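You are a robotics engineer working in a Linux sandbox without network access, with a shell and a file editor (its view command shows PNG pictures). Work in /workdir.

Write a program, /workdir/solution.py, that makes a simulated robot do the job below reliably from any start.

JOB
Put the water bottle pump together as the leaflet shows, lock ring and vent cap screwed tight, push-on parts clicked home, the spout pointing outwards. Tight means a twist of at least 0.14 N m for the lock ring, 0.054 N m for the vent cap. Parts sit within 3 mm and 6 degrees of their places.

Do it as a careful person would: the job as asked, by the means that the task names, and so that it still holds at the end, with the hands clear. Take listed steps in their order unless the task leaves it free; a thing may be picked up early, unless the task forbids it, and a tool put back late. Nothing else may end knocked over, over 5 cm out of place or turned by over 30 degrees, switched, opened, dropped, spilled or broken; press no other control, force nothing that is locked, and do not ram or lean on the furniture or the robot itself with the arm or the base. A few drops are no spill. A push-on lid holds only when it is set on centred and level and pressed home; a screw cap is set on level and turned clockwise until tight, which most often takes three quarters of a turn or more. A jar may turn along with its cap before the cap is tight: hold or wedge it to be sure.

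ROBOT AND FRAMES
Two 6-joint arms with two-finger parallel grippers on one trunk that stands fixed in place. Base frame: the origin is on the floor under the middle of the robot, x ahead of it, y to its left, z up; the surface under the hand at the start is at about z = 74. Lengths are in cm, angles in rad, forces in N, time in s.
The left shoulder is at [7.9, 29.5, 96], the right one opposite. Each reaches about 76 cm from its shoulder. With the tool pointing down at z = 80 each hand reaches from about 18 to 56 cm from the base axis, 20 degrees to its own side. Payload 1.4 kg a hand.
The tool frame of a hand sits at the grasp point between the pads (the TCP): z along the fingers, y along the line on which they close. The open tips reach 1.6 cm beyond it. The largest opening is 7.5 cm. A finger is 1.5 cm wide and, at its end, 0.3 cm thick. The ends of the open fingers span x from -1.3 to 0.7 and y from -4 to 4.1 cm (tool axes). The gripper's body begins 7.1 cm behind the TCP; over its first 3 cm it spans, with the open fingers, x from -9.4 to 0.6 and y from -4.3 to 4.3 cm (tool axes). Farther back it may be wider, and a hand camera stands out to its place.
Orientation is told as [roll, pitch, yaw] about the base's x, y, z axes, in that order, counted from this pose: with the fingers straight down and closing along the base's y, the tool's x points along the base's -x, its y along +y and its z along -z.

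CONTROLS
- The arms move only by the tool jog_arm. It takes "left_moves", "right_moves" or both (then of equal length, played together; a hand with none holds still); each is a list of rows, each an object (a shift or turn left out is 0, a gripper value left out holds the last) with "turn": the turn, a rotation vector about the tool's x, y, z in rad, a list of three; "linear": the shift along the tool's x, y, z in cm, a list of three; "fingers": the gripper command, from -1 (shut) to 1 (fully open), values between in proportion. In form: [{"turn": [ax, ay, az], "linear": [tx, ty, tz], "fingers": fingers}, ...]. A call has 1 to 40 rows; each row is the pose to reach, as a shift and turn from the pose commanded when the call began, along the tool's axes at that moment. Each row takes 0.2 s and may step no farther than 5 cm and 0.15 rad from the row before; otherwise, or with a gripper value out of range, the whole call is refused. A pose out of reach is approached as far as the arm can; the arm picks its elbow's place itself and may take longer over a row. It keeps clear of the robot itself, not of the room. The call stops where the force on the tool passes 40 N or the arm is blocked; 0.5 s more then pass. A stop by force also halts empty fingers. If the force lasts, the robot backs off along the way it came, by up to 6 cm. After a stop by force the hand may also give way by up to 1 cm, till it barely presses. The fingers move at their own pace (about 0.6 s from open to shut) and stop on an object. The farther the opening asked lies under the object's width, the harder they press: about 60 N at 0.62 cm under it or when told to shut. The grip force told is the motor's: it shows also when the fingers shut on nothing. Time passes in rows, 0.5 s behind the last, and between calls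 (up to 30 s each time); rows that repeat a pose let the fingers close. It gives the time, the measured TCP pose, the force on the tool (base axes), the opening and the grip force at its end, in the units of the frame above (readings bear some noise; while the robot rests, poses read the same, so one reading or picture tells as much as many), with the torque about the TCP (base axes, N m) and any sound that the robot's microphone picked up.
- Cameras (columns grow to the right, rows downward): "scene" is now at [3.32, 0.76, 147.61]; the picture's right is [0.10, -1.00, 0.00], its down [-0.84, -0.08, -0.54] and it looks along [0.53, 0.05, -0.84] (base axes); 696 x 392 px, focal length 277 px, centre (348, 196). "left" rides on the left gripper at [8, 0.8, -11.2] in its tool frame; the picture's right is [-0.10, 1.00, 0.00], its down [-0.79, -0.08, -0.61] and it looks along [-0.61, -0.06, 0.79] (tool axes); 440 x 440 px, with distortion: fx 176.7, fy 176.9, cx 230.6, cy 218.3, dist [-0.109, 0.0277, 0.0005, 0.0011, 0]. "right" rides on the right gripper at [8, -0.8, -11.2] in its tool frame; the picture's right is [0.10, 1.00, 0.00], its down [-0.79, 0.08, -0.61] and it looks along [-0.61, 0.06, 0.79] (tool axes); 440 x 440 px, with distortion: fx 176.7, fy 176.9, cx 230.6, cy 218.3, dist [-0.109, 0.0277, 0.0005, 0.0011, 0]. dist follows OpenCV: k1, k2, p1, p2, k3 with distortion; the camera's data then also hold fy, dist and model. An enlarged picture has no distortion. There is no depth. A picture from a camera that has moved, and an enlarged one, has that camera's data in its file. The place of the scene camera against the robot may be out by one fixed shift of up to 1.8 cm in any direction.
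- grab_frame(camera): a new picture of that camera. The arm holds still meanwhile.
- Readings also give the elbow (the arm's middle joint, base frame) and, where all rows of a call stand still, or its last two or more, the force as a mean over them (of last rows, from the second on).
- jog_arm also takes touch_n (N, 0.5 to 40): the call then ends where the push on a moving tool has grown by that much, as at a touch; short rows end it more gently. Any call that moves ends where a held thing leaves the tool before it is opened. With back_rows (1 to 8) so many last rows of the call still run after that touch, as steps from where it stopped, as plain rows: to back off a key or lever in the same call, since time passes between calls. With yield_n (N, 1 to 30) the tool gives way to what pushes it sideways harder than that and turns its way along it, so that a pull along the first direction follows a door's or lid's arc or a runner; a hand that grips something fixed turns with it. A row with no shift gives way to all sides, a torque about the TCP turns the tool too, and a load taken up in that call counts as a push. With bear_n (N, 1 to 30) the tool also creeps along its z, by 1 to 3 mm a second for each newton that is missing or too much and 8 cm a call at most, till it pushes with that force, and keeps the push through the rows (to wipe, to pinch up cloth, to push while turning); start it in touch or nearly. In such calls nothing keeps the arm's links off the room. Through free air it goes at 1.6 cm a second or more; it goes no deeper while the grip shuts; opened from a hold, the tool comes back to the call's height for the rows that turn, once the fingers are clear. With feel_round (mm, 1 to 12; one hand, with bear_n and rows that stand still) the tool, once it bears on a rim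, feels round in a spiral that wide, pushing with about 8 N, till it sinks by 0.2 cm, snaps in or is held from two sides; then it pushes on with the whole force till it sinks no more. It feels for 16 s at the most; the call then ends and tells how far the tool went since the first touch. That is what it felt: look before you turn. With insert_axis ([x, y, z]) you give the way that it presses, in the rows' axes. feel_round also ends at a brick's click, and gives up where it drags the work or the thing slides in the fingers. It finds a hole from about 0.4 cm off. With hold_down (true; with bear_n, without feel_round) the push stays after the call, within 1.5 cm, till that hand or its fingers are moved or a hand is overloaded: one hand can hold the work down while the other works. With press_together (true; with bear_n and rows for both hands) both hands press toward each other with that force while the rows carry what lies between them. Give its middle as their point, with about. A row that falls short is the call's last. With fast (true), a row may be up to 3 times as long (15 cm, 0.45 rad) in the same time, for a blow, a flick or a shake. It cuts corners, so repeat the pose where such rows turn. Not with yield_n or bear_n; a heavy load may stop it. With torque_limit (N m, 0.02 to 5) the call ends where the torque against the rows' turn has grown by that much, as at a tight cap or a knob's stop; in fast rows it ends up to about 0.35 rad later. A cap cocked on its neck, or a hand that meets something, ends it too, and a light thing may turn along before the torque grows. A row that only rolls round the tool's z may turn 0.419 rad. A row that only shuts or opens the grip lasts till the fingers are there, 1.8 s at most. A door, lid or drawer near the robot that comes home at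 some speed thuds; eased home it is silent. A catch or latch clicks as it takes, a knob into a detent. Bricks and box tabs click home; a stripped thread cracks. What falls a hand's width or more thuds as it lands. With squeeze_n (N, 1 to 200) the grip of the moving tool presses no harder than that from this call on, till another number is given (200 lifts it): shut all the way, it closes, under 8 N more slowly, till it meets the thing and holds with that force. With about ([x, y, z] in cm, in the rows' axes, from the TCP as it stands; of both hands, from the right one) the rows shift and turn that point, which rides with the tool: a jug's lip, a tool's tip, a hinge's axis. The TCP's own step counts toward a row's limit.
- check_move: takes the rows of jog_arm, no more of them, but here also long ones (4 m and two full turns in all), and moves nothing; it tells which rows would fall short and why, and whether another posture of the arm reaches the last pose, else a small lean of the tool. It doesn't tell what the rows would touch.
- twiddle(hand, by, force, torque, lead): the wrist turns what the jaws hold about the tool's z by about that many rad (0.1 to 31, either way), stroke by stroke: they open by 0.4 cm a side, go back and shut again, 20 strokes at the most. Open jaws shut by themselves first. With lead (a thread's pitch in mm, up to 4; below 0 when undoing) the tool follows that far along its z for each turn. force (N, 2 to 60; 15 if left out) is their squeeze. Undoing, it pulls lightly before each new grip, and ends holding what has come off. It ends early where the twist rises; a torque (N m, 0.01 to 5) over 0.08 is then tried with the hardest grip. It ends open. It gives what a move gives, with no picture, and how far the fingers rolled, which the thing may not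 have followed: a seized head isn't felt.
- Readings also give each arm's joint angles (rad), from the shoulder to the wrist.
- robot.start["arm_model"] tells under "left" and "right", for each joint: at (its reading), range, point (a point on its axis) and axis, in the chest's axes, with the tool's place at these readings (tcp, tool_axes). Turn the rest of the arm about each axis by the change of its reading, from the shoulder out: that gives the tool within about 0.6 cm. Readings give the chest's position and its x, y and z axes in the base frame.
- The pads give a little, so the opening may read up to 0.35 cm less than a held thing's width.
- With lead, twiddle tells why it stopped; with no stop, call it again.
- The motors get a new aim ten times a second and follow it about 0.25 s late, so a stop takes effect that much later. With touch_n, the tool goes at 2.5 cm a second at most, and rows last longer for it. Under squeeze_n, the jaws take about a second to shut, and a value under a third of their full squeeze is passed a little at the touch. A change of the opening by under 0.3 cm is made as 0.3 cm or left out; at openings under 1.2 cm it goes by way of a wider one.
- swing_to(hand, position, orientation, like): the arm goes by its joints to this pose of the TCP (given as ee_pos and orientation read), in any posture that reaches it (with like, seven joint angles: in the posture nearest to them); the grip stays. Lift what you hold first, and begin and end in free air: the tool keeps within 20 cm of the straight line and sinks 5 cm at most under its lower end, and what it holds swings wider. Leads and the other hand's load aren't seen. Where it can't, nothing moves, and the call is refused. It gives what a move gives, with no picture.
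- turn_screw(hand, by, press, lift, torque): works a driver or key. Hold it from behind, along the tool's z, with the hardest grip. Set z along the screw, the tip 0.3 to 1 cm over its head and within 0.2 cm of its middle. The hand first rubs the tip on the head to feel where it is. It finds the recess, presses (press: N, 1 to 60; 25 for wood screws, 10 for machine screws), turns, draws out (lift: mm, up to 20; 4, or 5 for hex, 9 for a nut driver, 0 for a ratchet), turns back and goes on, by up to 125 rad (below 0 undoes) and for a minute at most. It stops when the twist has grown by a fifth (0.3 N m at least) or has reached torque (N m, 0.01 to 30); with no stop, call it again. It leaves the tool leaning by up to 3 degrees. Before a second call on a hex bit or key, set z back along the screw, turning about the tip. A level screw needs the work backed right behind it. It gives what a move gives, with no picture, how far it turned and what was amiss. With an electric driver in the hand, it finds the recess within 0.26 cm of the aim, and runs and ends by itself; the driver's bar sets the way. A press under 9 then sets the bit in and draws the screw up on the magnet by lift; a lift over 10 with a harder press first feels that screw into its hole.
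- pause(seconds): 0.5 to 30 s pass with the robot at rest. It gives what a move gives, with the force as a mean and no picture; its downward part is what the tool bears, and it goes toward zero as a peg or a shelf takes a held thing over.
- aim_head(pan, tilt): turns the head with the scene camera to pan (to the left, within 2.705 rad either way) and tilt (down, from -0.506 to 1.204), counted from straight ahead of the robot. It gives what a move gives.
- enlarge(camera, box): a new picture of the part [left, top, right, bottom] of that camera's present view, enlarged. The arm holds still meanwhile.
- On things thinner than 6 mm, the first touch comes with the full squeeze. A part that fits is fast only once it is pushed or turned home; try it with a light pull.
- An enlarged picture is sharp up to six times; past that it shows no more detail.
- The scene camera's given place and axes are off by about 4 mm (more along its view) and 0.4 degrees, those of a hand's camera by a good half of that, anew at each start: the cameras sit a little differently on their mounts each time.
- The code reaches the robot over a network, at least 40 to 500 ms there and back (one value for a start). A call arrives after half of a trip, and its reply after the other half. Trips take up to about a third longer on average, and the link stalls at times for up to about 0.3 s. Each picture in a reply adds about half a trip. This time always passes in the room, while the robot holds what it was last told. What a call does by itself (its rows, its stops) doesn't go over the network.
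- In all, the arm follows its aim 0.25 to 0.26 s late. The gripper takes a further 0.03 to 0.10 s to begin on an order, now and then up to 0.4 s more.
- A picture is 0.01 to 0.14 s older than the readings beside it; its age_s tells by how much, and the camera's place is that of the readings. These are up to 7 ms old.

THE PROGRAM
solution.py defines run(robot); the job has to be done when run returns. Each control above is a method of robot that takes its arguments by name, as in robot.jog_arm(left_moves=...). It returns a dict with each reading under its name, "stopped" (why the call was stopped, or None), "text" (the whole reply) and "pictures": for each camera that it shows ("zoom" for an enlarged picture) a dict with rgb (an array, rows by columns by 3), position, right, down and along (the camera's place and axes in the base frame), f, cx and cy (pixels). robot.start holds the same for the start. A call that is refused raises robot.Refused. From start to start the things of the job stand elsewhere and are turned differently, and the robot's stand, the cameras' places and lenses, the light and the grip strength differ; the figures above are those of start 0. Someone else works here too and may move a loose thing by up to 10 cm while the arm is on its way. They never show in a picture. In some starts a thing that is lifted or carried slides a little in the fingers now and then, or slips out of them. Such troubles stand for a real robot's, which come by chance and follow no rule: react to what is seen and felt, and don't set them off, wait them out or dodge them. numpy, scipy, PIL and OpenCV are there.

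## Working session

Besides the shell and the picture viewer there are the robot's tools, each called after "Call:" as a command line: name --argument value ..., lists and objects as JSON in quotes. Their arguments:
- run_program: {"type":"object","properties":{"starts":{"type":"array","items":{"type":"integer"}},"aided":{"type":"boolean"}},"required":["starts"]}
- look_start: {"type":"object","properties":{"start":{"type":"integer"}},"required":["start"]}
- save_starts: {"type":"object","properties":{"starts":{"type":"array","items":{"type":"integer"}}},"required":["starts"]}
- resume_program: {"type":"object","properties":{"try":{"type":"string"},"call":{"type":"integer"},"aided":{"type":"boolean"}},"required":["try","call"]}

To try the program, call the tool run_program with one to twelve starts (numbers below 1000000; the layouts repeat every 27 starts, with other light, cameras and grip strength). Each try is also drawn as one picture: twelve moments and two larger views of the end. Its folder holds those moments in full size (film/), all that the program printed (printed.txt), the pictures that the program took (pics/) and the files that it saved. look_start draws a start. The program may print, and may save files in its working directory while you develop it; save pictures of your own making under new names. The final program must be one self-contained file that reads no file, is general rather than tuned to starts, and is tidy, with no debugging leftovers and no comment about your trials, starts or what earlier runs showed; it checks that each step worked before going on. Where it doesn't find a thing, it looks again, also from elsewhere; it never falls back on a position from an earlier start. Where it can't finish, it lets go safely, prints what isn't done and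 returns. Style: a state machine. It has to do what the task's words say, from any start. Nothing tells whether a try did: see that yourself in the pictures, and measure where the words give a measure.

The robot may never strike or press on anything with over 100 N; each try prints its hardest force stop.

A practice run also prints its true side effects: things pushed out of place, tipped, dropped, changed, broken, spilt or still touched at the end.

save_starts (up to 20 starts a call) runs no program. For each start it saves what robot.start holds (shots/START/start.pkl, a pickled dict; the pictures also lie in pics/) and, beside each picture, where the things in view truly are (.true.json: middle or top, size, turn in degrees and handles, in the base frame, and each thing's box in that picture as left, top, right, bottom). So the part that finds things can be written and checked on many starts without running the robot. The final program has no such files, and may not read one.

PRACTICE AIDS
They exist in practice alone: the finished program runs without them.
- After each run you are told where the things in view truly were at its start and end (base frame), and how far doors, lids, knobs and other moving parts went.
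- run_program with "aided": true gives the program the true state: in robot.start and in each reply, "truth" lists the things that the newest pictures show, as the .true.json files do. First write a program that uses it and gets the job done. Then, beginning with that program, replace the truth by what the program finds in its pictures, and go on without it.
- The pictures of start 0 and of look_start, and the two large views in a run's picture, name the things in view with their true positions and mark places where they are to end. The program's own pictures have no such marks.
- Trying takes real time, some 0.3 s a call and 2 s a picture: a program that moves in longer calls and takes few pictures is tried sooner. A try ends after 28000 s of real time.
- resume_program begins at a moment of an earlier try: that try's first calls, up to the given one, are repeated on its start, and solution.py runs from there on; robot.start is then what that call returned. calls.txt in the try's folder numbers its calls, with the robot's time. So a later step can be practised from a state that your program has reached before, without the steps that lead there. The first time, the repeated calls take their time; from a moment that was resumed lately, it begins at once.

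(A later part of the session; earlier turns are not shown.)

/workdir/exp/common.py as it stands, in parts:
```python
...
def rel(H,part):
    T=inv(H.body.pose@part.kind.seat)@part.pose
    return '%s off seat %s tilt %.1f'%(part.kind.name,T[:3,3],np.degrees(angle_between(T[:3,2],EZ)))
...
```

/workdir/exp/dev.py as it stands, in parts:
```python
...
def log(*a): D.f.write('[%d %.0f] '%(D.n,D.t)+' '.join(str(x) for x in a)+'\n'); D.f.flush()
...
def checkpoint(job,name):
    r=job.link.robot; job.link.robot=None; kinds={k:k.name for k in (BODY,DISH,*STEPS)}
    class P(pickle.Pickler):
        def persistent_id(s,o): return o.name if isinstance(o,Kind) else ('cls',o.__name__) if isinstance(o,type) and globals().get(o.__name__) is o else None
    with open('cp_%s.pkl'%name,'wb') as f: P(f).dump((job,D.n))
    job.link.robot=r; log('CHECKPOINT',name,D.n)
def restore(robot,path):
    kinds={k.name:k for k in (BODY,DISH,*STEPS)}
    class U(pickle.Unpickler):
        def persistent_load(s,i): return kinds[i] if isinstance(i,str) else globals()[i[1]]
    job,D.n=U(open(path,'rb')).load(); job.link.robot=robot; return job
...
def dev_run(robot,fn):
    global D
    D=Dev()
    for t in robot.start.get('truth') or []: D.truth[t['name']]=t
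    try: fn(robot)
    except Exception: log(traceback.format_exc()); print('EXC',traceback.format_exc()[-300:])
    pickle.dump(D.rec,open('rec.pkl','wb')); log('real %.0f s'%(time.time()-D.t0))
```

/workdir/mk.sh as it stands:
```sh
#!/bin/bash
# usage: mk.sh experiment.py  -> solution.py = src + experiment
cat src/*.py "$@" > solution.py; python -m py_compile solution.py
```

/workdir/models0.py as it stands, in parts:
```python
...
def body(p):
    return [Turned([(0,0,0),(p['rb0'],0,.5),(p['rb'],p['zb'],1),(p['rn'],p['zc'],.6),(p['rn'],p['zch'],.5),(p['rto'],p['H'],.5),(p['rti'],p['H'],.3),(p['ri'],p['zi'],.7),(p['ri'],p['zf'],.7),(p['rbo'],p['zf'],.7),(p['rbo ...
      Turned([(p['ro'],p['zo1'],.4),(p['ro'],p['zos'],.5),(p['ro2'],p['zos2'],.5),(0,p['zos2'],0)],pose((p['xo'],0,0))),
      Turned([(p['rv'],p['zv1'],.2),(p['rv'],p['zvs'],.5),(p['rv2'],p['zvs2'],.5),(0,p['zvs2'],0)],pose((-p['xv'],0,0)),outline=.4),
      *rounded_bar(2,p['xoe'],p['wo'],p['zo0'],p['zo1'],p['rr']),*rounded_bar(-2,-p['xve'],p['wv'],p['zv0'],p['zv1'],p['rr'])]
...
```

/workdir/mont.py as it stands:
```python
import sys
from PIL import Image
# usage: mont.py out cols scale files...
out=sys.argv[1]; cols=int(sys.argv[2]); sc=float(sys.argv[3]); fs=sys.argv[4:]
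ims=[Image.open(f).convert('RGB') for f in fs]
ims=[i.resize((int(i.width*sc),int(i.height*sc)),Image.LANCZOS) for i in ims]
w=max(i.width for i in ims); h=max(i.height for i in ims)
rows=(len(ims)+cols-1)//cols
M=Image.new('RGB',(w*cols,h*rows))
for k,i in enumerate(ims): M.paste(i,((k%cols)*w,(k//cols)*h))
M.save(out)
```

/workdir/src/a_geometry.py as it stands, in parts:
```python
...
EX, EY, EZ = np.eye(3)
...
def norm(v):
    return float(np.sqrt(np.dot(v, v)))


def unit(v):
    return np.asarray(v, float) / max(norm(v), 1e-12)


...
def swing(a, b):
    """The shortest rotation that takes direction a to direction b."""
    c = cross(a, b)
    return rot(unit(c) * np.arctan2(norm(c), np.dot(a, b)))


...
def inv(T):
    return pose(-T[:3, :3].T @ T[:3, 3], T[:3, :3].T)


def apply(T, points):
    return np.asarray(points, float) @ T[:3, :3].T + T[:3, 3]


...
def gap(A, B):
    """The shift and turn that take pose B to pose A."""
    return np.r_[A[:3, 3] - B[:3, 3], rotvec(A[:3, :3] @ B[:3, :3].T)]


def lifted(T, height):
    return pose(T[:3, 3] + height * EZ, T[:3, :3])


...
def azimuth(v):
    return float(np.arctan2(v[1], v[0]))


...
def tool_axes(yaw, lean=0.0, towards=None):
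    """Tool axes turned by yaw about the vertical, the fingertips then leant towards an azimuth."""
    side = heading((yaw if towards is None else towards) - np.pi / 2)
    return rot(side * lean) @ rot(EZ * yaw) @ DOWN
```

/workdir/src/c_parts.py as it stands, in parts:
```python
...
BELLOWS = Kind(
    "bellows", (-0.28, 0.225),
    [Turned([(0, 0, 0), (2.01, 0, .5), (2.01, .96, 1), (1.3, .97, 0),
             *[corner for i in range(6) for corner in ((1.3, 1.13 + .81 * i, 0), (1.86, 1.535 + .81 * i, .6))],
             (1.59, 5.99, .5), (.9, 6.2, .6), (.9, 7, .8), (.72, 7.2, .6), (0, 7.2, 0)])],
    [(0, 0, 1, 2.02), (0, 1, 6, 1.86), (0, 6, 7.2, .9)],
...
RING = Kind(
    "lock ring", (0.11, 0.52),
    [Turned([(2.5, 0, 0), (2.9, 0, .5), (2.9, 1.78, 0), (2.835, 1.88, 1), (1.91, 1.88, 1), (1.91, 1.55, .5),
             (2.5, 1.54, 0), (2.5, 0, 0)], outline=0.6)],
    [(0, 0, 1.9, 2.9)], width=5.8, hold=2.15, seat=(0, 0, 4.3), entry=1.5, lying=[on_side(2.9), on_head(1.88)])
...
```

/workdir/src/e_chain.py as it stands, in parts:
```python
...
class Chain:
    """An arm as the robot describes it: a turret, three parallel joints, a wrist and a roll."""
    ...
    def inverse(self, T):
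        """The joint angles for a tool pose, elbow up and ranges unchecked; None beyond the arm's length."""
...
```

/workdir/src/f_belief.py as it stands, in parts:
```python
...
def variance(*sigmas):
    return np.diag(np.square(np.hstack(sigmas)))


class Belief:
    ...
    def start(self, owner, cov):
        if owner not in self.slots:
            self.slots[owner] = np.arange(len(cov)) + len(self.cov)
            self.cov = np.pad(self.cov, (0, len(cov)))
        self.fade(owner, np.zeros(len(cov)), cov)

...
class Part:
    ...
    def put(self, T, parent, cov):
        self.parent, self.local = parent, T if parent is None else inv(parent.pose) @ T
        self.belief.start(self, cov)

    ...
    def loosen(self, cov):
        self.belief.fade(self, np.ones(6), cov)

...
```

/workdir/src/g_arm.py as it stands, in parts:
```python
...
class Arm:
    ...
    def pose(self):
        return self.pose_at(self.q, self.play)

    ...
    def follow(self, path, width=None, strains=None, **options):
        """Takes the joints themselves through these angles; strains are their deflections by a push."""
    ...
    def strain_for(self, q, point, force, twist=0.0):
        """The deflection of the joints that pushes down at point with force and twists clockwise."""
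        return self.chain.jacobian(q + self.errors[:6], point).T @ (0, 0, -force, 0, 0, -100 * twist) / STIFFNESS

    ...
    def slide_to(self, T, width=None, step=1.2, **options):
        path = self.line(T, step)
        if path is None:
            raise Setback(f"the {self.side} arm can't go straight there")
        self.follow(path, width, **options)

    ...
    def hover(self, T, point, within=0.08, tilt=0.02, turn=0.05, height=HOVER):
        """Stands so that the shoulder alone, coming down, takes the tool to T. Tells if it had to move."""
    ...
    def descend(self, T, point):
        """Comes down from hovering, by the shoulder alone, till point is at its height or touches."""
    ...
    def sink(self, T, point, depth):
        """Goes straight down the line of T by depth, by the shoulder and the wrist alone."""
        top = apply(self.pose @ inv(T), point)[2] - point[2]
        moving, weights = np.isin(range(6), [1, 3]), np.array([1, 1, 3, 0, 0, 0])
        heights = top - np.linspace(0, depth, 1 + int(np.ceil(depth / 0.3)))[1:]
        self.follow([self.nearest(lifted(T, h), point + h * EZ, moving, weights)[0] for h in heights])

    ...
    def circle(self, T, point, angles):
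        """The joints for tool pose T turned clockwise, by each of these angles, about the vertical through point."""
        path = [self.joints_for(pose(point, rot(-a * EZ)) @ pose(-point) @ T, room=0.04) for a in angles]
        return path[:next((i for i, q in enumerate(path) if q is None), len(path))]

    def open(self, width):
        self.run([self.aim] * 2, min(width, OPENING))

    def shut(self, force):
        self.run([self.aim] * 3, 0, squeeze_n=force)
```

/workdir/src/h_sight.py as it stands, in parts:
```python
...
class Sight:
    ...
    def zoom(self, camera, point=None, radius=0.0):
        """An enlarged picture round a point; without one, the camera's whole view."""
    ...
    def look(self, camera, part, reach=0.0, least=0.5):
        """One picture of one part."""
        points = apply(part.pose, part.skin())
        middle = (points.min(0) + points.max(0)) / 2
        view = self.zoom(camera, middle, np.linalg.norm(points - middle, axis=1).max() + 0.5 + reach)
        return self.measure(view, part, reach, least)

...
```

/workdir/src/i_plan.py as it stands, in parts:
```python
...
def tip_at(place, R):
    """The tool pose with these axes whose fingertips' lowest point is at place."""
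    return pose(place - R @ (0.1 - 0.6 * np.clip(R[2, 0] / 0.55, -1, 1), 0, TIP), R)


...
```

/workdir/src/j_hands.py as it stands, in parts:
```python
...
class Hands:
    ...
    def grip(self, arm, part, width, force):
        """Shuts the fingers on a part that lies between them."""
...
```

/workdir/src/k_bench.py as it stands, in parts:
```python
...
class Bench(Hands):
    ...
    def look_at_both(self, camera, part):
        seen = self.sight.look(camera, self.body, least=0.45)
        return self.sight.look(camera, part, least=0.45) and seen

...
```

```bash
cd /workdir && for f in dev common e1 e2 e3 e4 e5 e6 e7 e8; do echo "# --- $f"; cat exp/$f.py; done; cat last.sh rec.py; ls runs
```

```text
# --- dev


import pickle,time,traceback,os
np.set_printoptions(precision=2,suppress=True,linewidth=200)
class Dev:
    def __init__(s): s.f=open('log.txt','w'); s.n=0; s.k=0; s.ims=[]; s.t=0; s.truth={}; s.rec=[]; s.t0=time.time(); s.sheets=0; s.job=None
D=None
def log(*a): D.f.write('[%d %.0f] '%(D.n,D.t)+' '.join(str(x) for x in a)+'\n'); D.f.flush()
_call=Link.call
def call(self,name,**k):
    r=_call(self,name,**k); D.n+=1; D.t=r.get('time_s',D.t)
    for t in r.get('truth') or []: D.truth[t['name']]=t
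    if 'left_ee_pos' in r:
        D.rec.append((D.n,name,{a:b for a,b in k.items() if not a.endswith('moves')},{a:b for a,b in r.items() if a not in('pictures','truth')},[(a.aim.copy(),a.q.copy(),a.pose) for a in self.arms]))
        extra=[l for l in r['text'].split('\n') if l.strip() and not l.startswith(('time_s','left_','right_','left joints','right joints','chest','head pan','truth'))]
        if r['stopped'] or extra: log('   REPLY',name,r['stopped'],' | '.join(extra)[:300])
    return r
Link.call=call
def overlay(view,things,screens,label,size=260):
    im=(255*(view.rgb[:,:,::-1]/255.)**.75).astype(np.uint8); L=Outline(view,things,screens)
    u=np.vstack([view.project(things[0][1][:3,3])[None],L.pixels]); c=(u.min(0)+u.max(0))/2; w=max((u.max(0)-u.min(0)).max()/2*1.15+10,50)
    s=size/(2*w)*(1 if view.camera.side=='scene' else -1); M=np.array([[s,0,size/2-s*c[0]],[0,s,size/2-s*c[1]]])
    im=cv2.warpAffine(im,M,(size,size),flags=cv2.INTER_CUBIC if abs(s)>1 else cv2.INTER_AREA)
    for p in L.pixels@M[:,:2].T+M[:,2]: cv2.circle(im,tuple((p*16).round().astype(int).tolist()),6,(0,255,0),-1,cv2.LINE_AA,4)
    cv2.putText(im,label,(3,12),0,.42,(0,255,255),1,cv2.LINE_AA); os.makedirs('ov',exist_ok=True); cv2.imwrite('ov/%03d.png'%D.k,im)
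_fit=Sight.fit
def fit_(self,view,part,reach=0.):
    f=_fit(self,view,part,reach); D.k+=1; d=gap(f.T,part.pose); D.fit=f
    log('  fit#%d'%D.k,view.camera.side[0],part.kind.name,'%.2f'%f.score,f.count,d[:3],np.degrees(d[3:]).round(1))
    overlay(view,[(s,f.T@a) for s,a in part.shapes()],self.screens(view.camera,part),'%d %s %s %.2f'%(D.k,view.camera.side[0],part.kind.name,f.score))
    if KEEP:
        v={k:x for k,x in view.__dict__.items() if k not in('camera','planes','directed')}
        pickle.dump((v,view.camera.side,part.kind.name,part.pose,f.T,[(k.name,a) for k,a in part.members()],[(a.pose,a.width) for a in self.link.arms]),open('ov/%03d.pkl'%D.k,'wb'))
    return f
Sight.fit=fit_
KEEP=True
def traced(cls,*names):
    for name in names:
        def wrap_(fn,name):
            def g(self,*a,**k):
                log(name,*[x.kind.name if isinstance(x,Part) else x.side if isinstance(x,Arm) else '%s %.2f'%(x.arm.side,x.slant) if isinstance(x,Grasp) else '' for x in a])
                return fn(self,*a,**k)
            return g
        if hasattr(cls,name): setattr(cls,name,wrap_(getattr(cls,name),name))
traced(Hands,'take','put_down','calibrate','park')
def miss_of(arm,T,point):
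    return np.r_[apply(arm.pose@inv(T),point)-point,np.degrees(gap(arm.pose,T)[3:])]
_hover=Arm.hover
def hover_(self,T,point,*a,**k):
    n=D.n; r=_hover(self,T,point,*a,**k); q,m=self.nearest(T,point,np.arange(6)==1,np.ones(6))
    log('  hover',self.side[0],D.n-n,'calls; miss',m[:3],np.degrees(m[3:]).round(1),'up %.0f'%(1000*(q[1]-self.q[1])),'lag',((self.aim-self.q)*1000).round().astype(int)); return r
Arm.hover=hover_
_desc=Arm.descend
def desc_(self,T,point,*a,**k):
    r=_desc(self,T,point,*a,**k); log('  descend',miss_of(self,T,point),'F',self.wrench.round()); return r
Arm.descend=desc_
def checkpoint(job,name):
    r=job.link.robot; job.link.robot=None; kinds={k:k.name for k in (BODY,DISH,*STEPS)}
    class P(pickle.Pickler):
        def persistent_id(s,o): return o.name if isinstance(o,Kind) else ('cls',o.__name__) if isinstance(o,type) and globals().get(o.__name__) is o else None
    with open('cp_%s.pkl'%name,'wb') as f: P(f).dump((job,D.n))
    job.link.robot=r; log('CHECKPOINT',name,D.n)
def restore(robot,path):
    kinds={k.name:k for k in (BODY,DISH,*STEPS)}
    class U(pickle.Unpickler):
        def persistent_load(s,i): return kinds[i] if isinstance(i,str) else globals()[i[1]]
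    job,D.n=U(open(path,'rb')).load(); job.link.robot=robot; return job
def report(job):
    for p in job.parts.values():
        t=D.truth.get(p.kind.name)
        if t and p.local is not None: log('  truth',p.kind.name,p.middle-t['centre'])
def dev_run(robot,fn):
    global D
    D=Dev()
    for t in robot.start.get('truth') or []: D.truth[t['name']]=t
    try: fn(robot)
    except Exception: log(traceback.format_exc()); print('EXC',traceback.format_exc()[-300:])
    pickle.dump(D.rec,open('rec.pkl','wb')); log('real %.0f s'%(time.time()-D.t0))
# --- common

traced(Bench,'move','fetch','line_up')
def rel(H,part):
    T=inv(H.body.pose@part.kind.seat)@part.pose
    return '%s off seat %s tilt %.1f'%(part.kind.name,T[:3,3],np.degrees(angle_between(T[:3,2],EZ)))
def seat(H,arm,part):
    T=part.pose; H.release(arm,1.0); arm.slide_to(lifted(arm.pose,3.5))
    part.put(H.body.pose@part.kind.seat,H.body,variance([.1,.1,.3],[.05]*3))
    H.look_at_both(arm,part); log(rel(H,part)); H.body.fitted.append(part)
def get(H,p,arm,f):
    for i in range(5):
        try:
            if H.fetch(p,arm,f): return
        except Setback as e:
            log('SETBACK',e)
            for a in H.arms: H.park(a)
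            H.sight.find()
    raise Exception('not got')
# --- e1

def plan(start):
    C=Chain(start,'left'); v=View(start['pictures']['scene']); rng=np.random.default_rng(0); out=[]
    for name in 'abcd':
        best=None
        for i in range(3000):
            P=rng.uniform((36,-12,90),(50,15,108)); los=unit(P-v.eye)
            z=rot(los*rng.uniform(-3.2,3.2))@unit(cross(los,EX))
            x={'a':-los,'b':cross(los,z),'c':los,'d':-cross(los,z)}[name]
            T=pose(P,np.c_[x,cross(z,x),z]); q=C.inverse(T)
            if q is None or C.room(q)<.1 or q[0]>.6: continue
            s=min(C.room(q),.3)
            if best is None or s>best[0]: best=(s,T,q)
        if best: out.append((name,best[1])); print(name,best[1][:3,3],best[2])
    return out
def run(robot):
    b=Bot3(robot); v=View(robot.start['pictures']['scene'])
    b.go('right',pose((28,-40,92),tool_axes(0)))
    for name,T in plan(robot.start):
        P,z=T[:3,3],T[:3,2]
        for f in (1,-1):
            if not b.go('left',T,f): continue
            b.go('left',T,f)
            for c,w in ((P-3*z,58),(P-12*z,116)):
                u=v.project(c); b.shot('scene',[int(u[0]-w),int(u[1]-w*.563),int(u[0]+w),int(u[1]+w*.563)],(name,f,w))
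    pickle.dump(b.shots,open('shots.pkl','wb'))
# --- e2

def main(robot):
    H=Hands(robot); S=H.sight
    for a in H.arms: a.follow([a.home])
    loose=[H.parts[k] for k in (SEAL,DISH,CAGE,RING,CAP,TOP,SPOUT,BELLOWS,BODY,PIPE)]
    log('missing',[p.kind.name for p in S.find(loose)]); report(H); log(S.table.strangers)
    dish,ball=H.parts[DISH],H.parts[BALL]; ball.put(lifted(dish.pose,.4),dish,variance([.03]*3,[.01]*3)); dish.fitted.append(ball)
    for a in H.arms: log(H.calibrate(a),a.mount_error[:3,3],a.errors[:15]*1000,a.errors[21:]); report(H)
    H.park(H.arms[1]); S.find([]); log(S.head.errors)
    checkpoint(H,'cal')
    body=H.body; place=pose((37,11,TABLE),rot(EZ*np.radians(-160)))
    def cost(g):
        c=standing(H.room(g.arm,[body],alone=True),g,place@g.tool)
        return None if c is None else (2.5-c,None)
    g,_=H.choose_grasp(body,cost); H.take(body,g,20); H.lift(g.arm,4); S.look(g.arm,body); H.put_down(g.arm,g,place); S.look(g.arm,body)
    checkpoint(H,'body')
def run(robot): dev_run(robot,main)
# --- e3

traced(Bench,'move','fetch','line_up')
def rel(H,part):
    T=inv(H.body.pose@part.kind.seat)@part.pose
    return '%s off seat %s tilt %.1f'%(part.kind.name,T[:3,3],np.degrees(angle_between(T[:3,2],EZ)))
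def seat(H,arm,part):
    T=part.pose; H.release(arm,1.0); arm.slide_to(lifted(arm.pose,3.5))
    part.put(H.body.pose@part.kind.seat,H.body,variance([.1,.1,.3],[.05]*3))
    H.look_at_both(arm,part); log(rel(H,part)); H.body.fitted.append(part)
def get(H,p,arm,f):
    for i in range(5):
        try:
            if H.fetch(p,arm,f): return
        except Setback as e:
            log('SETBACK',e)
            for a in H.arms: H.park(a)
            H.sight.find()
    raise Exception('not got')
def main(robot):
    H=restore(robot,'/workdir/runs/011_start0/cp_body.pkl'); H.__class__=Bench; S=H.sight; L,R=H.arms
    for a in H.arms: a.strain=np.zeros(6); a.aim_known=True
    L.aim_known=False
    p=H.parts[SEAL]; get(H,p,L,4)
    checkpoint(H,'seal')
    H.line_up(L,p,SEAL.entry-.2); H.look_at_both(L,p); log(rel(H,p)); seat(H,L,p); checkpoint(H,'sealin')
    p=H.parts[BALL]; get(H,p,L,8); H.line_up(L,p,0); H.look_at_both(L,p); log(rel(H,p)); seat(H,L,p); checkpoint(H,'ballin')
    p=H.parts[CAGE]; get(H,p,L,20); H.line_up(L,p,.6); H.look_at_both(L,p); log(rel(H,p)); checkpoint(H,'cageon')
    T=L.pose; pt=p.pose[:3,3]
    L.sink(T,pt,.8,[]); H.look_at_both(L,p); log(rel(H,p),L.wrench.round())
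    for f in (5,10,15,20): L.sink(T,pt,0,[f,f]); H.look_at_both(L,p); log(f,rel(H,p),L.wrench.round())
    L.sink(T,pt,0,[10,0]); seat(H,L,p); checkpoint(H,'cagein')
def run(robot): dev_run(robot,main)
# --- e4
def press(H,arm,part,forces):
    R=arm.pose[:3,:3]; R=swing(R[:,2],-EZ)@R
    def tool(): 
        top=apply(part.pose,part.kind.height*EZ); return tip_at(top,R),top
    arm.slide_to(lifted(tool()[0],1.6),0.5)
    H.sight.look(arm,H.body); arm.hover(*tool(),within=.15); arm.descend(*tool())
    for f in forces:
        z=arm.pose[2,3]; r=arm.push(tool()[1],f); log('push',f,'%.2f %.2f'%(r[2,3]-z,arm.pose[2,3]-z))
    arm.slide_to(lifted(arm.pose,3),4); H.look_at_both(arm,part); log(rel(H,part))
def main(robot):
    H=restore(robot,'/workdir/runs/013_start0/cp_cageon.pkl'); S=H.sight; L,R=H.arms
    H.parts[SEAL].local=SEAL.seat.copy()
    p=H.parts[CAGE]; L.sink(L.pose,p.pose[:3,3],.8); seat(H,L,p); press(H,L,p,(20,30)); checkpoint(H,'cagein')
    p=H.parts[BELLOWS]; get(H,p,L,10); H.line_up(L,p,2.3); H.look_at_both(L,p); log(rel(H,p)); checkpoint(H,'belon')
    T=L.pose; pt=p.pose[:3,3]
    for d in (1.2,1.3): L.sink(T,pt,d); H.look_at_both(L,p); log(rel(H,p),L.wrench.round())
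    seat(H,L,p); checkpoint(H,'belin')
    p=H.parts[RING]; get(H,p,L,20); H.line_up(L,p,6.4); H.look_at_both(L,p); log(rel(H,p)); checkpoint(H,'ringon')
def run(robot): dev_run(robot,main)
# --- e5
def press(H,arm,part,forces,w=.5,dx=0,up=1.6):
    R=arm.pose[:3,:3]; R=swing(R[:,2],-EZ)@R
    def tool(): 
        top=apply(part.pose,part.kind.height*EZ); return tip_at(top+dx*R[:,0],R),top
    arm.slide_to(lifted(tool()[0],up),w)
    H.sight.look(arm,H.body); arm.hover(*tool(),within=.1,height=.045); arm.descend(*tool())
    for f in forces:
        z=arm.pose[2,3]; r=arm.push(tool()[1],f); log('push',f,'%.2f %.2f'%(r[2,3]-z,arm.pose[2,3]-z))
    arm.slide_to(lifted(arm.pose,3)); arm.open(4); H.look_at_both(arm,part); log(rel(H,part))
def main(robot):
    H=restore(robot,'/workdir/runs/013_start0/cp_sealin.pkl'); S=H.sight; L,R=H.arms
    H.parts[SEAL].local=SEAL.seat.copy()
    press(H,L,H.parts[SEAL],(15,25,33),2.3,.3,2.2)
def run(robot): dev_run(robot,main)
# --- e6
def state(H,L,p,tag):
    H.look_at_both(L,p); log(tag,rel(H,p),'yaw %.1f'%np.degrees(azimuth(H.body.pose[:3,0])),H.body.pose[:3,3],'q5 %.2f'%L.q[5],L.wrench.round())
def main(robot):
    H=restore(robot,'/workdir/runs/014_start0/cp_ringon.pkl'); S=H.sight; L,R=H.arms
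    p=H.parts[RING]
    for d in (1.2,1.2,1.2,1.0,.8):
        T=lifted(H.body.pose@RING.seat,3); T=pose(T[:3,3],p.pose[:3,:3])
        L.sink(T@inv(p.local),T[:3,3],d); state(H,L,p,'sink')
    checkpoint(H,'ringdown')
    for k in range(4):
        pt=(H.body.pose@RING.seat)[:3,3]; T=L.pose; f=(5,8,12,12)[k]
        path=L.circle(T,pt,np.arange(1,30)*.1); path=[q for q in path if q[5]<1.6]
        for i in range(0,len(path),5):
            seg=path[i:i+5]; L.follow(seg,strains=[L.strain_for(q,pt,f) for q in seg])
            log('  turn',((L.aim-L.q-L.strain)*1000).round(),'q5 %.2f'%L.q[5],'z %.2f'%L.pose[2,3],L.wrench.round())
        L.follow([L.q]*2); state(H,L,p,'stroke')
        T=p.pose; L.open(7.5); L.load=None; p.put(T,H.body,variance([.1,.1,.2],[.03]*3)); state(H,L,p,'open')
        pt=(H.body.pose@RING.seat)[:3,3]; T=pose(p.pose[:3,3]+2.15*EZ,L.pose[:3,:3]); path=[q for q in L.circle(T,pt,-np.arange(1,34)*.1) if q[5]>-1.3]
        L.follow(path); state(H,L,p,'back'); H.grip(L,p,5.8,20); checkpoint(H,'stroke%d'%k)
def run(robot): dev_run(robot,main)
# --- e7
def main(robot):
    H=restore(robot,'/workdir/runs/014_start0/cp_ringon.pkl'); S=H.sight; L,R=H.arms
    p=H.parts[RING]; b=H.parts[BELLOWS]; L.shut(200); log(L.width,L.grip_force)
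    R0=H.body.pose[:3,:3]; R0=swing(p.pose[:3,2],EZ)@p.pose[:3,:3]
    def lip(): return inv(b.pose)@p.pose@pose(1.55*EZ)
    for tilt,ed,et in [(.15,0,0),(.15,.12,0),(.15,-.12,0),(.15,0,.12),(.15,0,-.12),(0,0,0),(0,.06,0),(0,-.06,0)]:
        def tool(h,tilt=tilt):
            top=apply(b.pose,6.15*EZ); d=unit((L.chain.points[0]-top)*(1,1,0)); c=top+ed*d+et*cross(EZ,d)+h*EZ
            return pose(c,rot(cross(d,EZ)*tilt)@R0)@pose(-1.55*EZ)@inv(p.local),c
        L.slide_to(tool(1.6)[0])
        for i in range(4):
            moved=L.hover(*tool(0),within=.05+.015*i,height=.035)
            if i and not moved: break
            b.loosen(variance([.05,.05,0],[.01,.01,0])) if i==0 else 0
            S.look(L,b); S.look(L,p)
            if i==0: S.look(S.head,b); S.look(S.head,p)
        loc=p.local.copy(); L.descend(*tool(-.7)); S.look(L,p); S.look(L,b); T=lip()
        log('RESULT',tilt,ed,et,'lip',T[:3,3],'tilt %.1f'%np.degrees(angle_between(T[:3,2],EZ)),'pivot',np.degrees(gap(p.local,loc)[3:]).round(1),'bel tilt %.1f'%np.degrees(angle_between(b.pose[:3,2],EZ)),L.wrench[:3].round())
        L.slide_to(lifted(L.pose,1.5))
def run(robot): dev_run(robot,main)
# --- e8
def main(robot):
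    H=restore(robot,'/workdir/runs/011_start0/cp_body.pkl'); S=H.sight; L,R=H.arms
    for a in H.arms: a.strain=np.zeros(6); a.aim_known=True
    rng=np.random.default_rng(0); out=[]
    for P in (pose((38,10,90),tool_axes(-.5)),pose((42,30,85),tool_axes(.6))):
        L.slide_to(P); base=np.array([7,30,18,25,18,14])/1000
        L.run([L.q]*3)
        for i in range(70):
            on=np.array([1,0,1,1,1,1]) if i<50 else np.array([0,1,0,0,0,0])
            A=rng.choice([-1,1],6)*base*rng.uniform(.9,2.6,6)*on; q=L.q.copy()
            L.run([q,q+A,q]); out.append((A,L.q-q))
    pickle.dump(out,open('pulse.pkl','wb'))
def run(robot): dev_run(robot,main)
#!/bin/bash
# usage: last.sh [pattern-to-drop] : log of the newest run
d=$(ls -dt runs/*/ | head -1); echo $d; grep -Ev "${1:-park }" $d/log.txt | cut -c1-${2:-170}
from lib import *
np.set_printoptions(precision=1,suppress=True,linewidth=200)
rec=pickle.load(open('runs/%s/rec.pkl'%sys.argv[1],'rb')); a,b=int(sys.argv[2]),int(sys.argv[3]); side=sys.argv[4] if len(sys.argv)>4 else 'left'
for n,name,k,r,arms in rec:
    if a<=n<=b:
        aim,q,T=arms[side=='right']
        ex=[l for l in r['text'].split('\n') if not l.startswith(('time_s','left_','right_','chest','head','left joints','right joints'))]
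        print(n,name[:5],'q',q.round(3).tolist(),'lag',((aim-q)*1000).round().astype(int),'p',np.array(r[side+'_ee_pos']).round(2).tolist(),'F',np.array(r[side+'_ft_force']),'Tz',r[side+'_ft_torque'][2],'w',r[side+'_width'],r[side+'_grip_force'],*ex)
001_start0
003_start0
004_start0
004_start4
005_start4
006_start4
007_start0
008_start0
009_start0
010_start0
011_start0
012_start0
013_start0
014_start0
015_start0
016_start0
017_start0
018_start0
```

```bash
cd /workdir && ls start0 start0/pics shots/0 shots/0/pics pics; cat shots/0/pics/000_scene.true.json | head -c 3000; ls runs/014_start0; cat lib.py
```

```text
pics:

shots/0:
pics
start.pkl

shots/0/pics:
000_left.json
000_left.png
000_left.true.json
000_right.json
000_right.png
000_right.true.json
000_scene.json
000_scene.png
000_scene.true.json

start0:
pics

start0/pics:
000_left.json
000_left.png
000_right.json
000_right.png
000_scene.json
000_scene.png
{"time_s": 0.0, "things": [{"name": "pump body", "centre": [49.0, 1.4, 76.9], "size": [11.5, 6.8, 5.8], "yaw": -98.0, "tilt": 0, "foot_top_z": [74.0, 79.8], "box": [344, 185, 382, 212]}, {"name": "seal ring", "centre": [57.8, -2.6, 74.4], "size": [4.0, 4.0, 0.8], "yaw": -31.0, "tilt": 0, "foot_top_z": [74.0, 74.8], "box": [370, 174, 383, 185]}, {"name": "valve ball", "centre": [46.4, 17.2, 75.2], "size": [1.6, 1.6, 1.6], "yaw": -120.0, "tilt": 0, "foot_top_z": [74.4, 76.0]}, {"name": "bellows", "centre": [34.6, 19.7, 77.6], "size": [4.0, 4.0, 7.2], "yaw": 105.0, "tilt": 0, "foot_top_z": [74.0, 81.2], "box": [285, 226, 302, 247]}, {"name": "valve cage", "centre": [47.1, 29.6, 75.3], "size": [2.6, 2.6, 2.6], "yaw": 165.0, "tilt": 0, "foot_top_z": [74.0, 76.6], "box": [266, 193, 275, 204]}, {"name": "lock ring", "centre": [50.5, -13.4, 74.9], "size": [5.8, 5.8, 1.9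], "yaw": 114.0, "tilt": 0, "foot_top_z": [74.0, 75.9], "box": [401, 191, 421, 210]}, {"name": "vent cap", "centre": [42.8, -12.9, 74.8], "size": [2.2, 2.2, 1.6], "yaw": 132.0, "tilt": 0, "foot_top_z": [74.0, 75.6], "box": [406, 218, 414, 227]}, {"name": "riser pipe", "centre": [41.4, -2.6, 74.8], "size": [1.9, 1.9, 6.0], "yaw": 158.0, "tilt": 94, "foot_top_z": [73.4, 76.2], "box": [364, 221, 385, 229]}, {"name": "spout", "centre": [34.4, 1.0, 74.8], "size": [7.6, 1.9, 2.8], "yaw": 129.0, "tilt": 90, "foot_top_z": [73.6, 75.9], "box": [347, 234, 374, 257]}, {"name": "press top", "centre": [51.0, -25.9, 75.0], "size": [5.2, 5.2, 2.0], "yaw": -49.0, "tilt": 0, "foot_top_z": [74.0, 76.0], "box": [443, 194, 462, 211]}, {"name": "new lamp disc", "centre": [37.0, -50.0, 74.9], "size": [4.7, 4.7, 1.8], "yaw": -90.0, "tilt": 0, "foot_top_z": [74.0, 75.8], "box": [536, 244, 557, 262]}, {"name": "small dish", "centre": [46.4, 17.2, 74.5], "size": [5.4, 5.3, 1.1], "yaw": -120.0, "tilt": 0, "foot_top_z": [74.0, 75.1], "box": [301, 197, 319, 212]}, {"name": "frosted lens", "centre": [47.0, -47.0, 74.8], "size": [4.7, 4.7, 1.7], "yaw": -90.0, "tilt": 0, "foot_top_z": [74.0, 75.7], "box": [518, 211, 537, 227]}, {"name": "spot lamp base", "centre": [44.0, -65.0, 76.9], "size": [9.0, 9.0, 5.8], "yaw": -90.0, "tilt": 0, "foot_top_z": [74.0, 79.8], "box": [585, 220, 615, 250]}, {"name": "reflector", "centre": [55.0, -53.0, 75.2], "size": [4.7, 4.7, 2.4], "yaw": -90.0, "tilt": 0, "foot_top_z": [74.0, 76.4], "box": [530, 189, 551, 206]}, {"name": "burnt lamp disc", "centre": [33.0, -75.0, 74.9], "size": [4.7, 4.7, 1.8], "yaw": -90.0, "tilt": 0, "foot_top_z": [74.0, 75.8], "box": [638, 266, 662, 285]}]}calls.txt
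cp_belin.pkl
cp_belon.pkl
cp_cagein.pkl
cp_ringon.pkl
film
film.png
log.txt
ov
pics
printed.txt
rec.pkl
solution.py
import glob,pickle,sys,os,json
for _f in sorted(glob.glob('/workdir/src/*.py')):
    exec(compile(open(_f).read(),_f,'exec'))
np.set_printoptions(precision=3,suppress=True,linewidth=200)
def draw(view,things,screens=(),sc=2,flip=True,crop=False,gain=1.0,col=(0,255,0),base=None):
    im=cv2.resize(view.rgb[:,:,::-1],None,fx=sc,fy=sc,interpolation=cv2.INTER_CUBIC)
    if gain!=1: im=(255*(im/255.)**(1/gain)).astype(np.uint8)
    groups=things if things and isinstance(things[0],list) else [things]
    pts=[]
    for g,c in zip(groups,[col,(255,255,0),(0,0,255),(255,0,255)]):
        if not g: continue
        L=Outline(view,g,screens)
        for u in L.pixels:
            cv2.circle(im,tuple(((u+.5)*sc*16-8).round().astype(int).tolist()),14,c,-1,cv2.LINE_AA,4); pts.append((u+.5)*sc)
    if crop and pts:
        pts=np.array(pts); c=(pts.min(0)+pts.max(0))/2; w=(pts.max(0)-pts.min(0)).max()/2+15
        M=np.array([[1,0,w-c[0]],[0,1,w-c[1]]])*crop/(2*w); im=cv2.warpAffine(im,M,(crop,crop),flags=cv2.INTER_AREA)
    return np.ascontiguousarray(im[::-1,::-1] if flip else im)
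def sheet(ims,cols,fn,labels=None):
    h=max(i.shape[0] for i in ims); w=max(i.shape[1] for i in ims)
    M=np.zeros((h*((len(ims)+cols-1)//cols),w*cols,3),np.uint8)
    for k,i in enumerate(ims):
        i=i.copy()
        if labels: cv2.putText(i,str(labels[k]),(4,16),0,.55,(0,255,255),1,cv2.LINE_AA)
        M[k//cols*h:k//cols*h+i.shape[0],k%cols*w:k%cols*w+i.shape[1]]=i
    cv2.imwrite(fn,M)
def load_view(path):
    v,side,name,T0,T,members,arms=pickle.load(open(path,'rb'))
    view=View.__new__(View); view.__dict__.update(v)
    r,g,b=cv2.split(cv2.GaussianBlur(view.rgb.astype(np.float32),(0,0),0.8)); view.planes=cv2.merge([(r+g+b)/3,1.2*(r-g),1.2*(b-g)])
    screens=[]
    for A,w in arms: screens+=[(FINGER_HULLS[s],A@pose(s*w/2*EY)) for s in (-1,1)]
    view.side,view.name,view.T0,view.T,view.members,view.arms,view.screens=side,name,T0,T,members,arms,screens
    return view
KINDS={k.name:k for k in (BODY,DISH,*STEPS)}
```

View /workdir/start0/pics/000_scene.png

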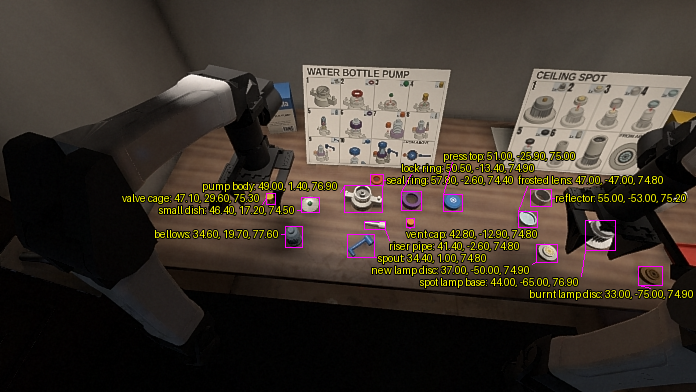

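```bash
cd /workdir && ls runs/001_start0/pics | head -40; ls tmp | head -80; ls runs/014_start0/film; tail -5 runs/014_start0/calls.txt; cat runs/015_start0/log.txt | grep -v 'fit#' | head -50 | cut -c1-190
```

```text
000_left.json
000_left.png
000_right.json
000_right.png
000_scene.json
000_scene.png
001_zoom.json
001_zoom.png
002_zoom.json
002_zoom.png
003_zoom.json
003_zoom.png
004_zoom.json
004_zoom.png
005_zoom.json
005_zoom.png
006_zoom.json
006_zoom.png
007_zoom.json
007_zoom.png
008_zoom.json
008_zoom.png
009_zoom.json
009_zoom.png
a.png
b.png
body.pkl
chk.py
kerr_left.pkl
kerr_right.pkl
m.png
p.py
seal.py
00_73s.png
01_88s.png
02_109s.png
03_123s.png
04_148s.png
05_166s.png
06_197s.png
07_222s.png
08_263s.png
09_294s.png
10_346s.png
11_370s.png
301 368.4 s enlarge
302 368.7 s enlarge
303 369.7 s jog_arm
304 369.8 s enlarge
305 370.1 s enlarge
[130 165]   hover l 1 calls; miss [-0.02  0.07  0.03] [-0.2  0.  -0.1] up 47 lag [  6  29   9 -12  10   9]
[131 166]   descend [ 0.05 -0.11 -0.03  0.14 -0.14  0.06] F [-0.  1.  4. -2. 16. -7.]
[133 169] push 15 -0.28 0.05
[135 172] push 25 -0.50 -0.00
[137 176] push 33 -1.00 -0.07
[141 178] seal ring off seat [-0.02  0.04 -0.  ] tilt 1.0
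[141 178] real 8 s
```

```bash
cd /workdir && python - <<'E'
import json,glob
for f in sorted(glob.glob('runs/001_start0/pics/*zoom.json')):
    j=json.load(open(f)); print(f[-13:],{k:(v if not isinstance(v,list) else [round(x,1) for x in v]) for k,v in j.items() if k in('f','position','box','width','height')})
E
python mont.py tmp/m.png 3 0.6 runs/001_start0/pics/00[1-6]_zoom.png
```

```text
001_zoom.json {'position': [3.3, 0.8, 147.6], 'f': 986.4}
002_zoom.json {'position': [3.3, 0.8, 147.6], 'f': 2408.0}
003_zoom.json {'position': [3.3, 0.8, 147.6], 'f': 2266.4}
004_zoom.json {'position': [3.3, 0.8, 147.6], 'f': 1722.2}
005_zoom.json {'position': [3.3, 0.8, 147.6], 'f': 1722.2}
006_zoom.json {'position': [3.3, 0.8, 147.6], 'f': 1669.2}
007_zoom.json {'position': [3.3, 0.8, 147.6], 'f': 1446.6}
008_zoom.json {'position': [3.3, 0.8, 147.6], 'f': 1972.7}
009_zoom.json {'position': [3.3, 0.8, 147.6], 'f': 1972.7}
```

View /workdir/tmp/m.png

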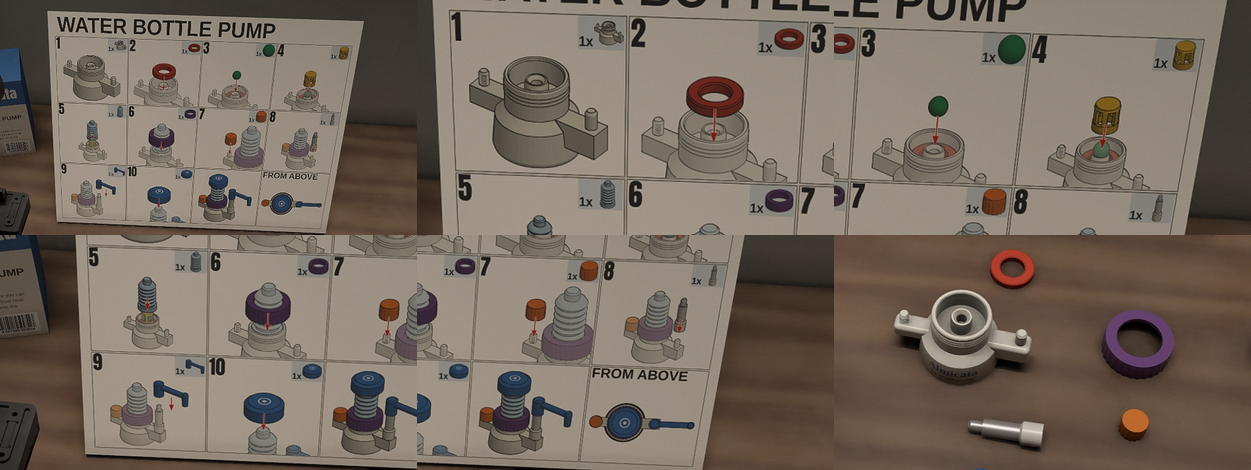

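```bash
cd /workdir && cat > exp/e9.py <<'E'
def state(H,L,p,tag):
    H.look_at_both(L,p); log(tag,rel(H,p),'yaw %.1f'%np.degrees(azimuth(H.body.pose[:3,0])),H.body.pose[:3,3],'q5 %.2f'%L.q[5],L.wrench.round())
def main(robot):
    H=restore(robot,'/workdir/runs/014_start0/cp_ringon.pkl'); S=H.sight; L,R=H.arms
    p=H.parts[RING]; b=H.parts[BELLOWS]; L.shut(200)
    R0=swing(p.pose[:3,2],EZ)@p.pose[:3,:3]
    def tool(h):
        top=apply(b.pose,6.15*EZ); d=unit((L.chain.points[0]-top)*(1,1,0)); c=top-.03*d+h*EZ
        return pose(c,R0)@pose(-1.55*EZ)@inv(p.local),c
    for k in range(4):
        L.slide_to(tool(1.6)[0])
        for i in range(4):
            moved=L.hover(*tool(0),within=.05+.015*i,height=.035)
            if i and not moved: break
            b.loosen(variance([.05,.05,0],[.01,.01,0])) if i==0 else 0
            S.look(L,b); S.look(L,p)
            if i==0: S.look(S.head,b); S.look(S.head,p)
        loc=p.local.copy(); L.descend(*tool(-.7)); S.look(L,p); S.look(L,b); T=inv(b.pose)@p.pose@pose(1.55*EZ)
        log('RESULT lip',T[:3,3],'pivot',np.degrees(gap(p.local,loc)[3:]).round(1))
        if T[2,3]<5.75 and norm(gap(p.local,loc)[3:])<.04: break
    for d in (1.0,1.0,.8):
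        T=lifted(H.body.pose@RING.seat,3); T=pose(T[:3,3],R0)
        L.sink(T@inv(p.local),T[:3,3],d); state(H,L,p,'sink')
    checkpoint(H,'ringlow')
    T=p.pose; L.open(7.5); L.load=None; p.put(T,H.body,variance([.1,.1,.5],[.05]*3)); state(H,L,p,'open'); H.look_at_both(S.head,p); log(rel(H,p))
    checkpoint(H,'ringfree')
def run(robot): dev_run(robot,main)
E
./mk.sh exp/dev.py exp/common.py exp/e9.py
```

```text
(no output)
```

Call:
resume_program --try "014_start0" --call 305

```text
start 0: the program ran to its end; ended at 396 s after 32 calls; force stops 0; side effects: none; picture: runs/019_start0/film.png
truly, at the start (base frame, cm): pump body middle [49.0, 1.4, 76.9], turned -98.0 degrees; seal ring middle [57.8, -2.6, 74.4], turned -31.0 degrees; valve ball middle [46.4, 17.2, 75.2], turned -120.0 degrees; bellows middle [34.6, 19.7, 77.6], turned 105.0 degrees; valve cage middle [47.1, 29.6, 75.3], turned 165.0 degrees; lock ring middle [50.5, -13.4, 74.9], turned 114.0 degrees; vent cap middle [42.8, -12.9, 74.8], turned 132.0 degrees; riser pipe middle [41.4, -2.6, 74.8], turned 158.0 degrees; spout middle [34.4, 1.0, 74.8], turned 129.0 degrees; press top middle [51.0, -25.9, 75.0], turned -49.0 degrees; new lamp disc middle [37.0, -50.0, 74.9], turned -90.0 degrees; small dish middle [46.4, 17.2, 74.5], turned -120.0 degrees; frosted lens middle [47.0, -47.0, 74.8], turned -90.0 degrees; spot lamp base middle [44.0, -65.0, 76.9], turned -90.0 degrees; reflector middle [55.0, -53.0, 75.2], turned -90.0 degrees; burnt lamp disc middle [33.0, -75.0, 74.9], turned -90.0 degrees
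truly, at the end (base frame, cm): pump body middle [38.5, 10.6, 76.9], turned -161.0 degrees; bellows middle [38.7, 10.6, 82.4], turned 63.0 degrees; lock ring middle [38.7, 10.7, 80.2], turned 150.0 degrees; vent cap middle [42.8, -12.9, 74.8], turned 132.0 degrees; riser pipe middle [41.4, -2.6, 74.8], turned 158.0 degrees; spout middle [34.4, 1.0, 74.8], turned 129.0 degrees; press top middle [51.0, -25.9, 75.0], turned -49.0 degrees; small dish middle [46.4, 17.2, 74.5], turned -120.0 degrees; new lamp disc middle [37.0, -50.0, 74.9], turned -90.0 degrees; frosted lens middle [47.0, -47.0, 74.8], turned -90.0 degrees; leaflet middle [72.5, 0.3, 87.3], turned -88.0 degrees; reflector middle [55.0, -53.0, 75.2], turned -90.0 degrees; spot lamp base middle [44.0, -65.0, 76.9], turned -90.0 degrees
```

```bash
cd /workdir && ./last.sh 'park |fit#'
```

```text
runs/019_start0/
[313 385]   hover l 6 calls; miss [-0.04 -0.04  0.  ] [-0.   0.1 -0. ] up 34 lag [ 6 22  0 -9  9 10]
[318 388]   hover l 1 calls; miss [ 0.03 -0.03 -0.01] [-0.2 -0.2 -0. ] up 35 lag [  6  20   0 -12  10  10]
[320 388]   hover l 0 calls; miss [ 0.04 -0.05 -0.02] [-0.3 -0.3 -0.1] up 36 lag [  6  20   0 -12  10  10]
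[321 389]   descend [-0.29  0.11 -0.01  0.84  1.19  0.17] F [-2.  2.  1.  3.  6. -4.]
[323 389] RESULT lip [ 0.16 -0.17  5.44] pivot [ 0.   0.1 -0. ]
[326 391] sink lock ring off seat [-0.07  0.16  3.6 ] tilt 1.0 yaw -160.6 [37.11 10.75 73.99] q5 0.09 [ -1.   2.   2.  -1.  15. -11.]
[329 393] sink lock ring off seat [-0.1   0.18  2.72] tilt 1.4 yaw -160.7 [37.11 10.74 73.99] q5 0.09 [-2.  2.  2. -1. 15. -8.]
[332 394] sink lock ring off seat [-0.02  0.15  2.03] tilt 2.0 yaw -160.7 [37.11 10.74 73.99] q5 0.09 [-3.  3.  2.  2. 17. -6.]
[332 394] CHECKPOINT ringlow 332
[335 396] open lock ring off seat [ 0.05 -0.03  1.06] tilt 0.6 yaw -160.7 [37.11 10.74 73.99] q5 0.09 [-4.  4.  1.  0. 14. -1.]
[337 396] lock ring off seat [ 0.04 -0.01  1.04] tilt 0.4
[337 396] CHECKPOINT ringfree 337
[337 396] real 21 s
```

```bash
cd /workdir && cat > exp/e10.py <<'E'
def state(H,L,p,tag):
    H.look_at_both(L,p); log(tag,rel(H,p),'yaw %.1f'%np.degrees(azimuth(H.body.pose[:3,0])),H.body.pose[:3,3],'q5 %.2f'%L.q[5],L.wrench.round())
def main(robot):
    H=restore(robot,'/workdir/runs/019_start0/cp_ringfree.pkl'); S=H.sight; L,R=H.arms
    p=H.parts[RING]
    for k in range(4):
        pt=p.pose[:3,3]; R0=swing(L.pose[:3,2],-EZ)@L.pose[:3,:3]; T=tip_at(pt+.55*EZ,R0)
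        path=[q for q in L.circle(lifted(T,.4),pt,-np.arange(0,34)*.1) if q[5]>-1.2]
        L.follow(path); state(H,L,p,'back')
        pt=p.pose[:3,3]; R0=swing(L.pose[:3,2],-EZ)@L.pose[:3,:3]; T=tip_at(pt+.55*EZ,R0)
        L.hover(T,pt,within=.15,height=.02); L.descend(T,pt)
        H.grip(L,p,5.8,20); state(H,L,p,'grip'); f=(3,5,8,8)[k]
        pt=p.pose[:3,3]; T=L.pose
        path=[q for q in L.circle(T,pt,np.arange(1,34)*.1) if abs(q[5])<1.3]
        for i in range(0,len(path),6):
            seg=path[i:i+6]; L.follow(seg,strains=[L.strain_for(q,pt,f) for q in seg])
            log('  turn',((L.aim-L.q-L.strain)*1000).round(),'q5 %.2f'%L.q[5],apply(L.pose@inv(T),pt)-pt,L.wrench.round())
        L.follow([L.q]*2); state(H,L,p,'stroke')
        T=p.pose; L.open(7.5); L.load=None; p.put(T,H.body,variance([.1,.1,.2],[.03]*3)); state(H,L,p,'open'); checkpoint(H,'stroke%d'%k)
def run(robot): dev_run(robot,main)
E
./mk.sh exp/dev.py exp/common.py exp/e10.py; python - <<'E'
from lib import *
s=pickle.load(open('shots/0/start.pkl','rb')); C=Chain(s,'left')
for y in (0,.5,1): print(C.inverse(pose((37,11,82),tool_axes(y))))
E
```

```text
[0.493 0.632 1.642 0.868 1.571 0.493]
[0.452 0.583 1.724 0.835 1.571 0.952]
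[0.431 0.516 1.832 0.793 1.571 1.431]
```

```bash
cd /workdir && sed -i 's/if q\[5\]>-1.2\]/if abs(q[5])<1.2]/' exp/e10.py && ./mk.sh exp/dev.py exp/common.py exp/e10.py
```

```text
(no output)
```

Call:
resume_program --try "019_start0" --call 337

```text
start 0: the program ran to its end; ended at 498 s after 81 calls; force stops 0; side effects: none; picture: runs/020_start0/film.png
truly, at the start (base frame, cm): pump body middle [49.0, 1.4, 76.9], turned -98.0 degrees; seal ring middle [57.8, -2.6, 74.4], turned -31.0 degrees; valve ball middle [46.4, 17.2, 75.2], turned -120.0 degrees; bellows middle [34.6, 19.7, 77.6], turned 105.0 degrees; valve cage middle [47.1, 29.6, 75.3], turned 165.0 degrees; lock ring middle [50.5, -13.4, 74.9], turned 114.0 degrees; vent cap middle [42.8, -12.9, 74.8], turned 132.0 degrees; riser pipe middle [41.4, -2.6, 74.8], turned 158.0 degrees; spout middle [34.4, 1.0, 74.8], turned 129.0 degrees; press top middle [51.0, -25.9, 75.0], turned -49.0 degrees; new lamp disc middle [37.0, -50.0, 74.9], turned -90.0 degrees; small dish middle [46.4, 17.2, 74.5], turned -120.0 degrees; frosted lens middle [47.0, -47.0, 74.8], turned -90.0 degrees; spot lamp base middle [44.0, -65.0, 76.9], turned -90.0 degrees; reflector middle [55.0, -53.0, 75.2], turned -90.0 degrees; burnt lamp disc middle [33.0, -75.0, 74.9], turned -90.0 degrees
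truly, at the end (base frame, cm): pump body middle [37.7, 10.6, 76.9], turned 151.0 degrees; bellows middle [37.9, 10.5, 82.4], turned 15.0 degrees; lock ring middle [37.9, 10.6, 79.8], turned -92.0 degrees; vent cap middle [42.8, -12.9, 74.8], turned 132.0 degrees; riser pipe middle [41.4, -2.6, 74.8], turned 158.0 degrees; spout middle [34.4, 1.0, 74.8], turned 129.0 degrees; press top middle [51.0, -25.9, 75.0], turned -49.0 degrees; small dish middle [46.4, 17.2, 74.5], turned -120.0 degrees; new lamp disc middle [37.0, -50.0, 74.9], turned -90.0 degrees; frosted lens middle [47.0, -47.0, 74.8], turned -90.0 degrees; leaflet middle [72.5, 0.3, 87.3], turned -88.0 degrees; reflector middle [55.0, -53.0, 75.2], turned -90.0 degrees; spot lamp base middle [44.0, -65.0, 76.9], turned -90.0 degrees
```

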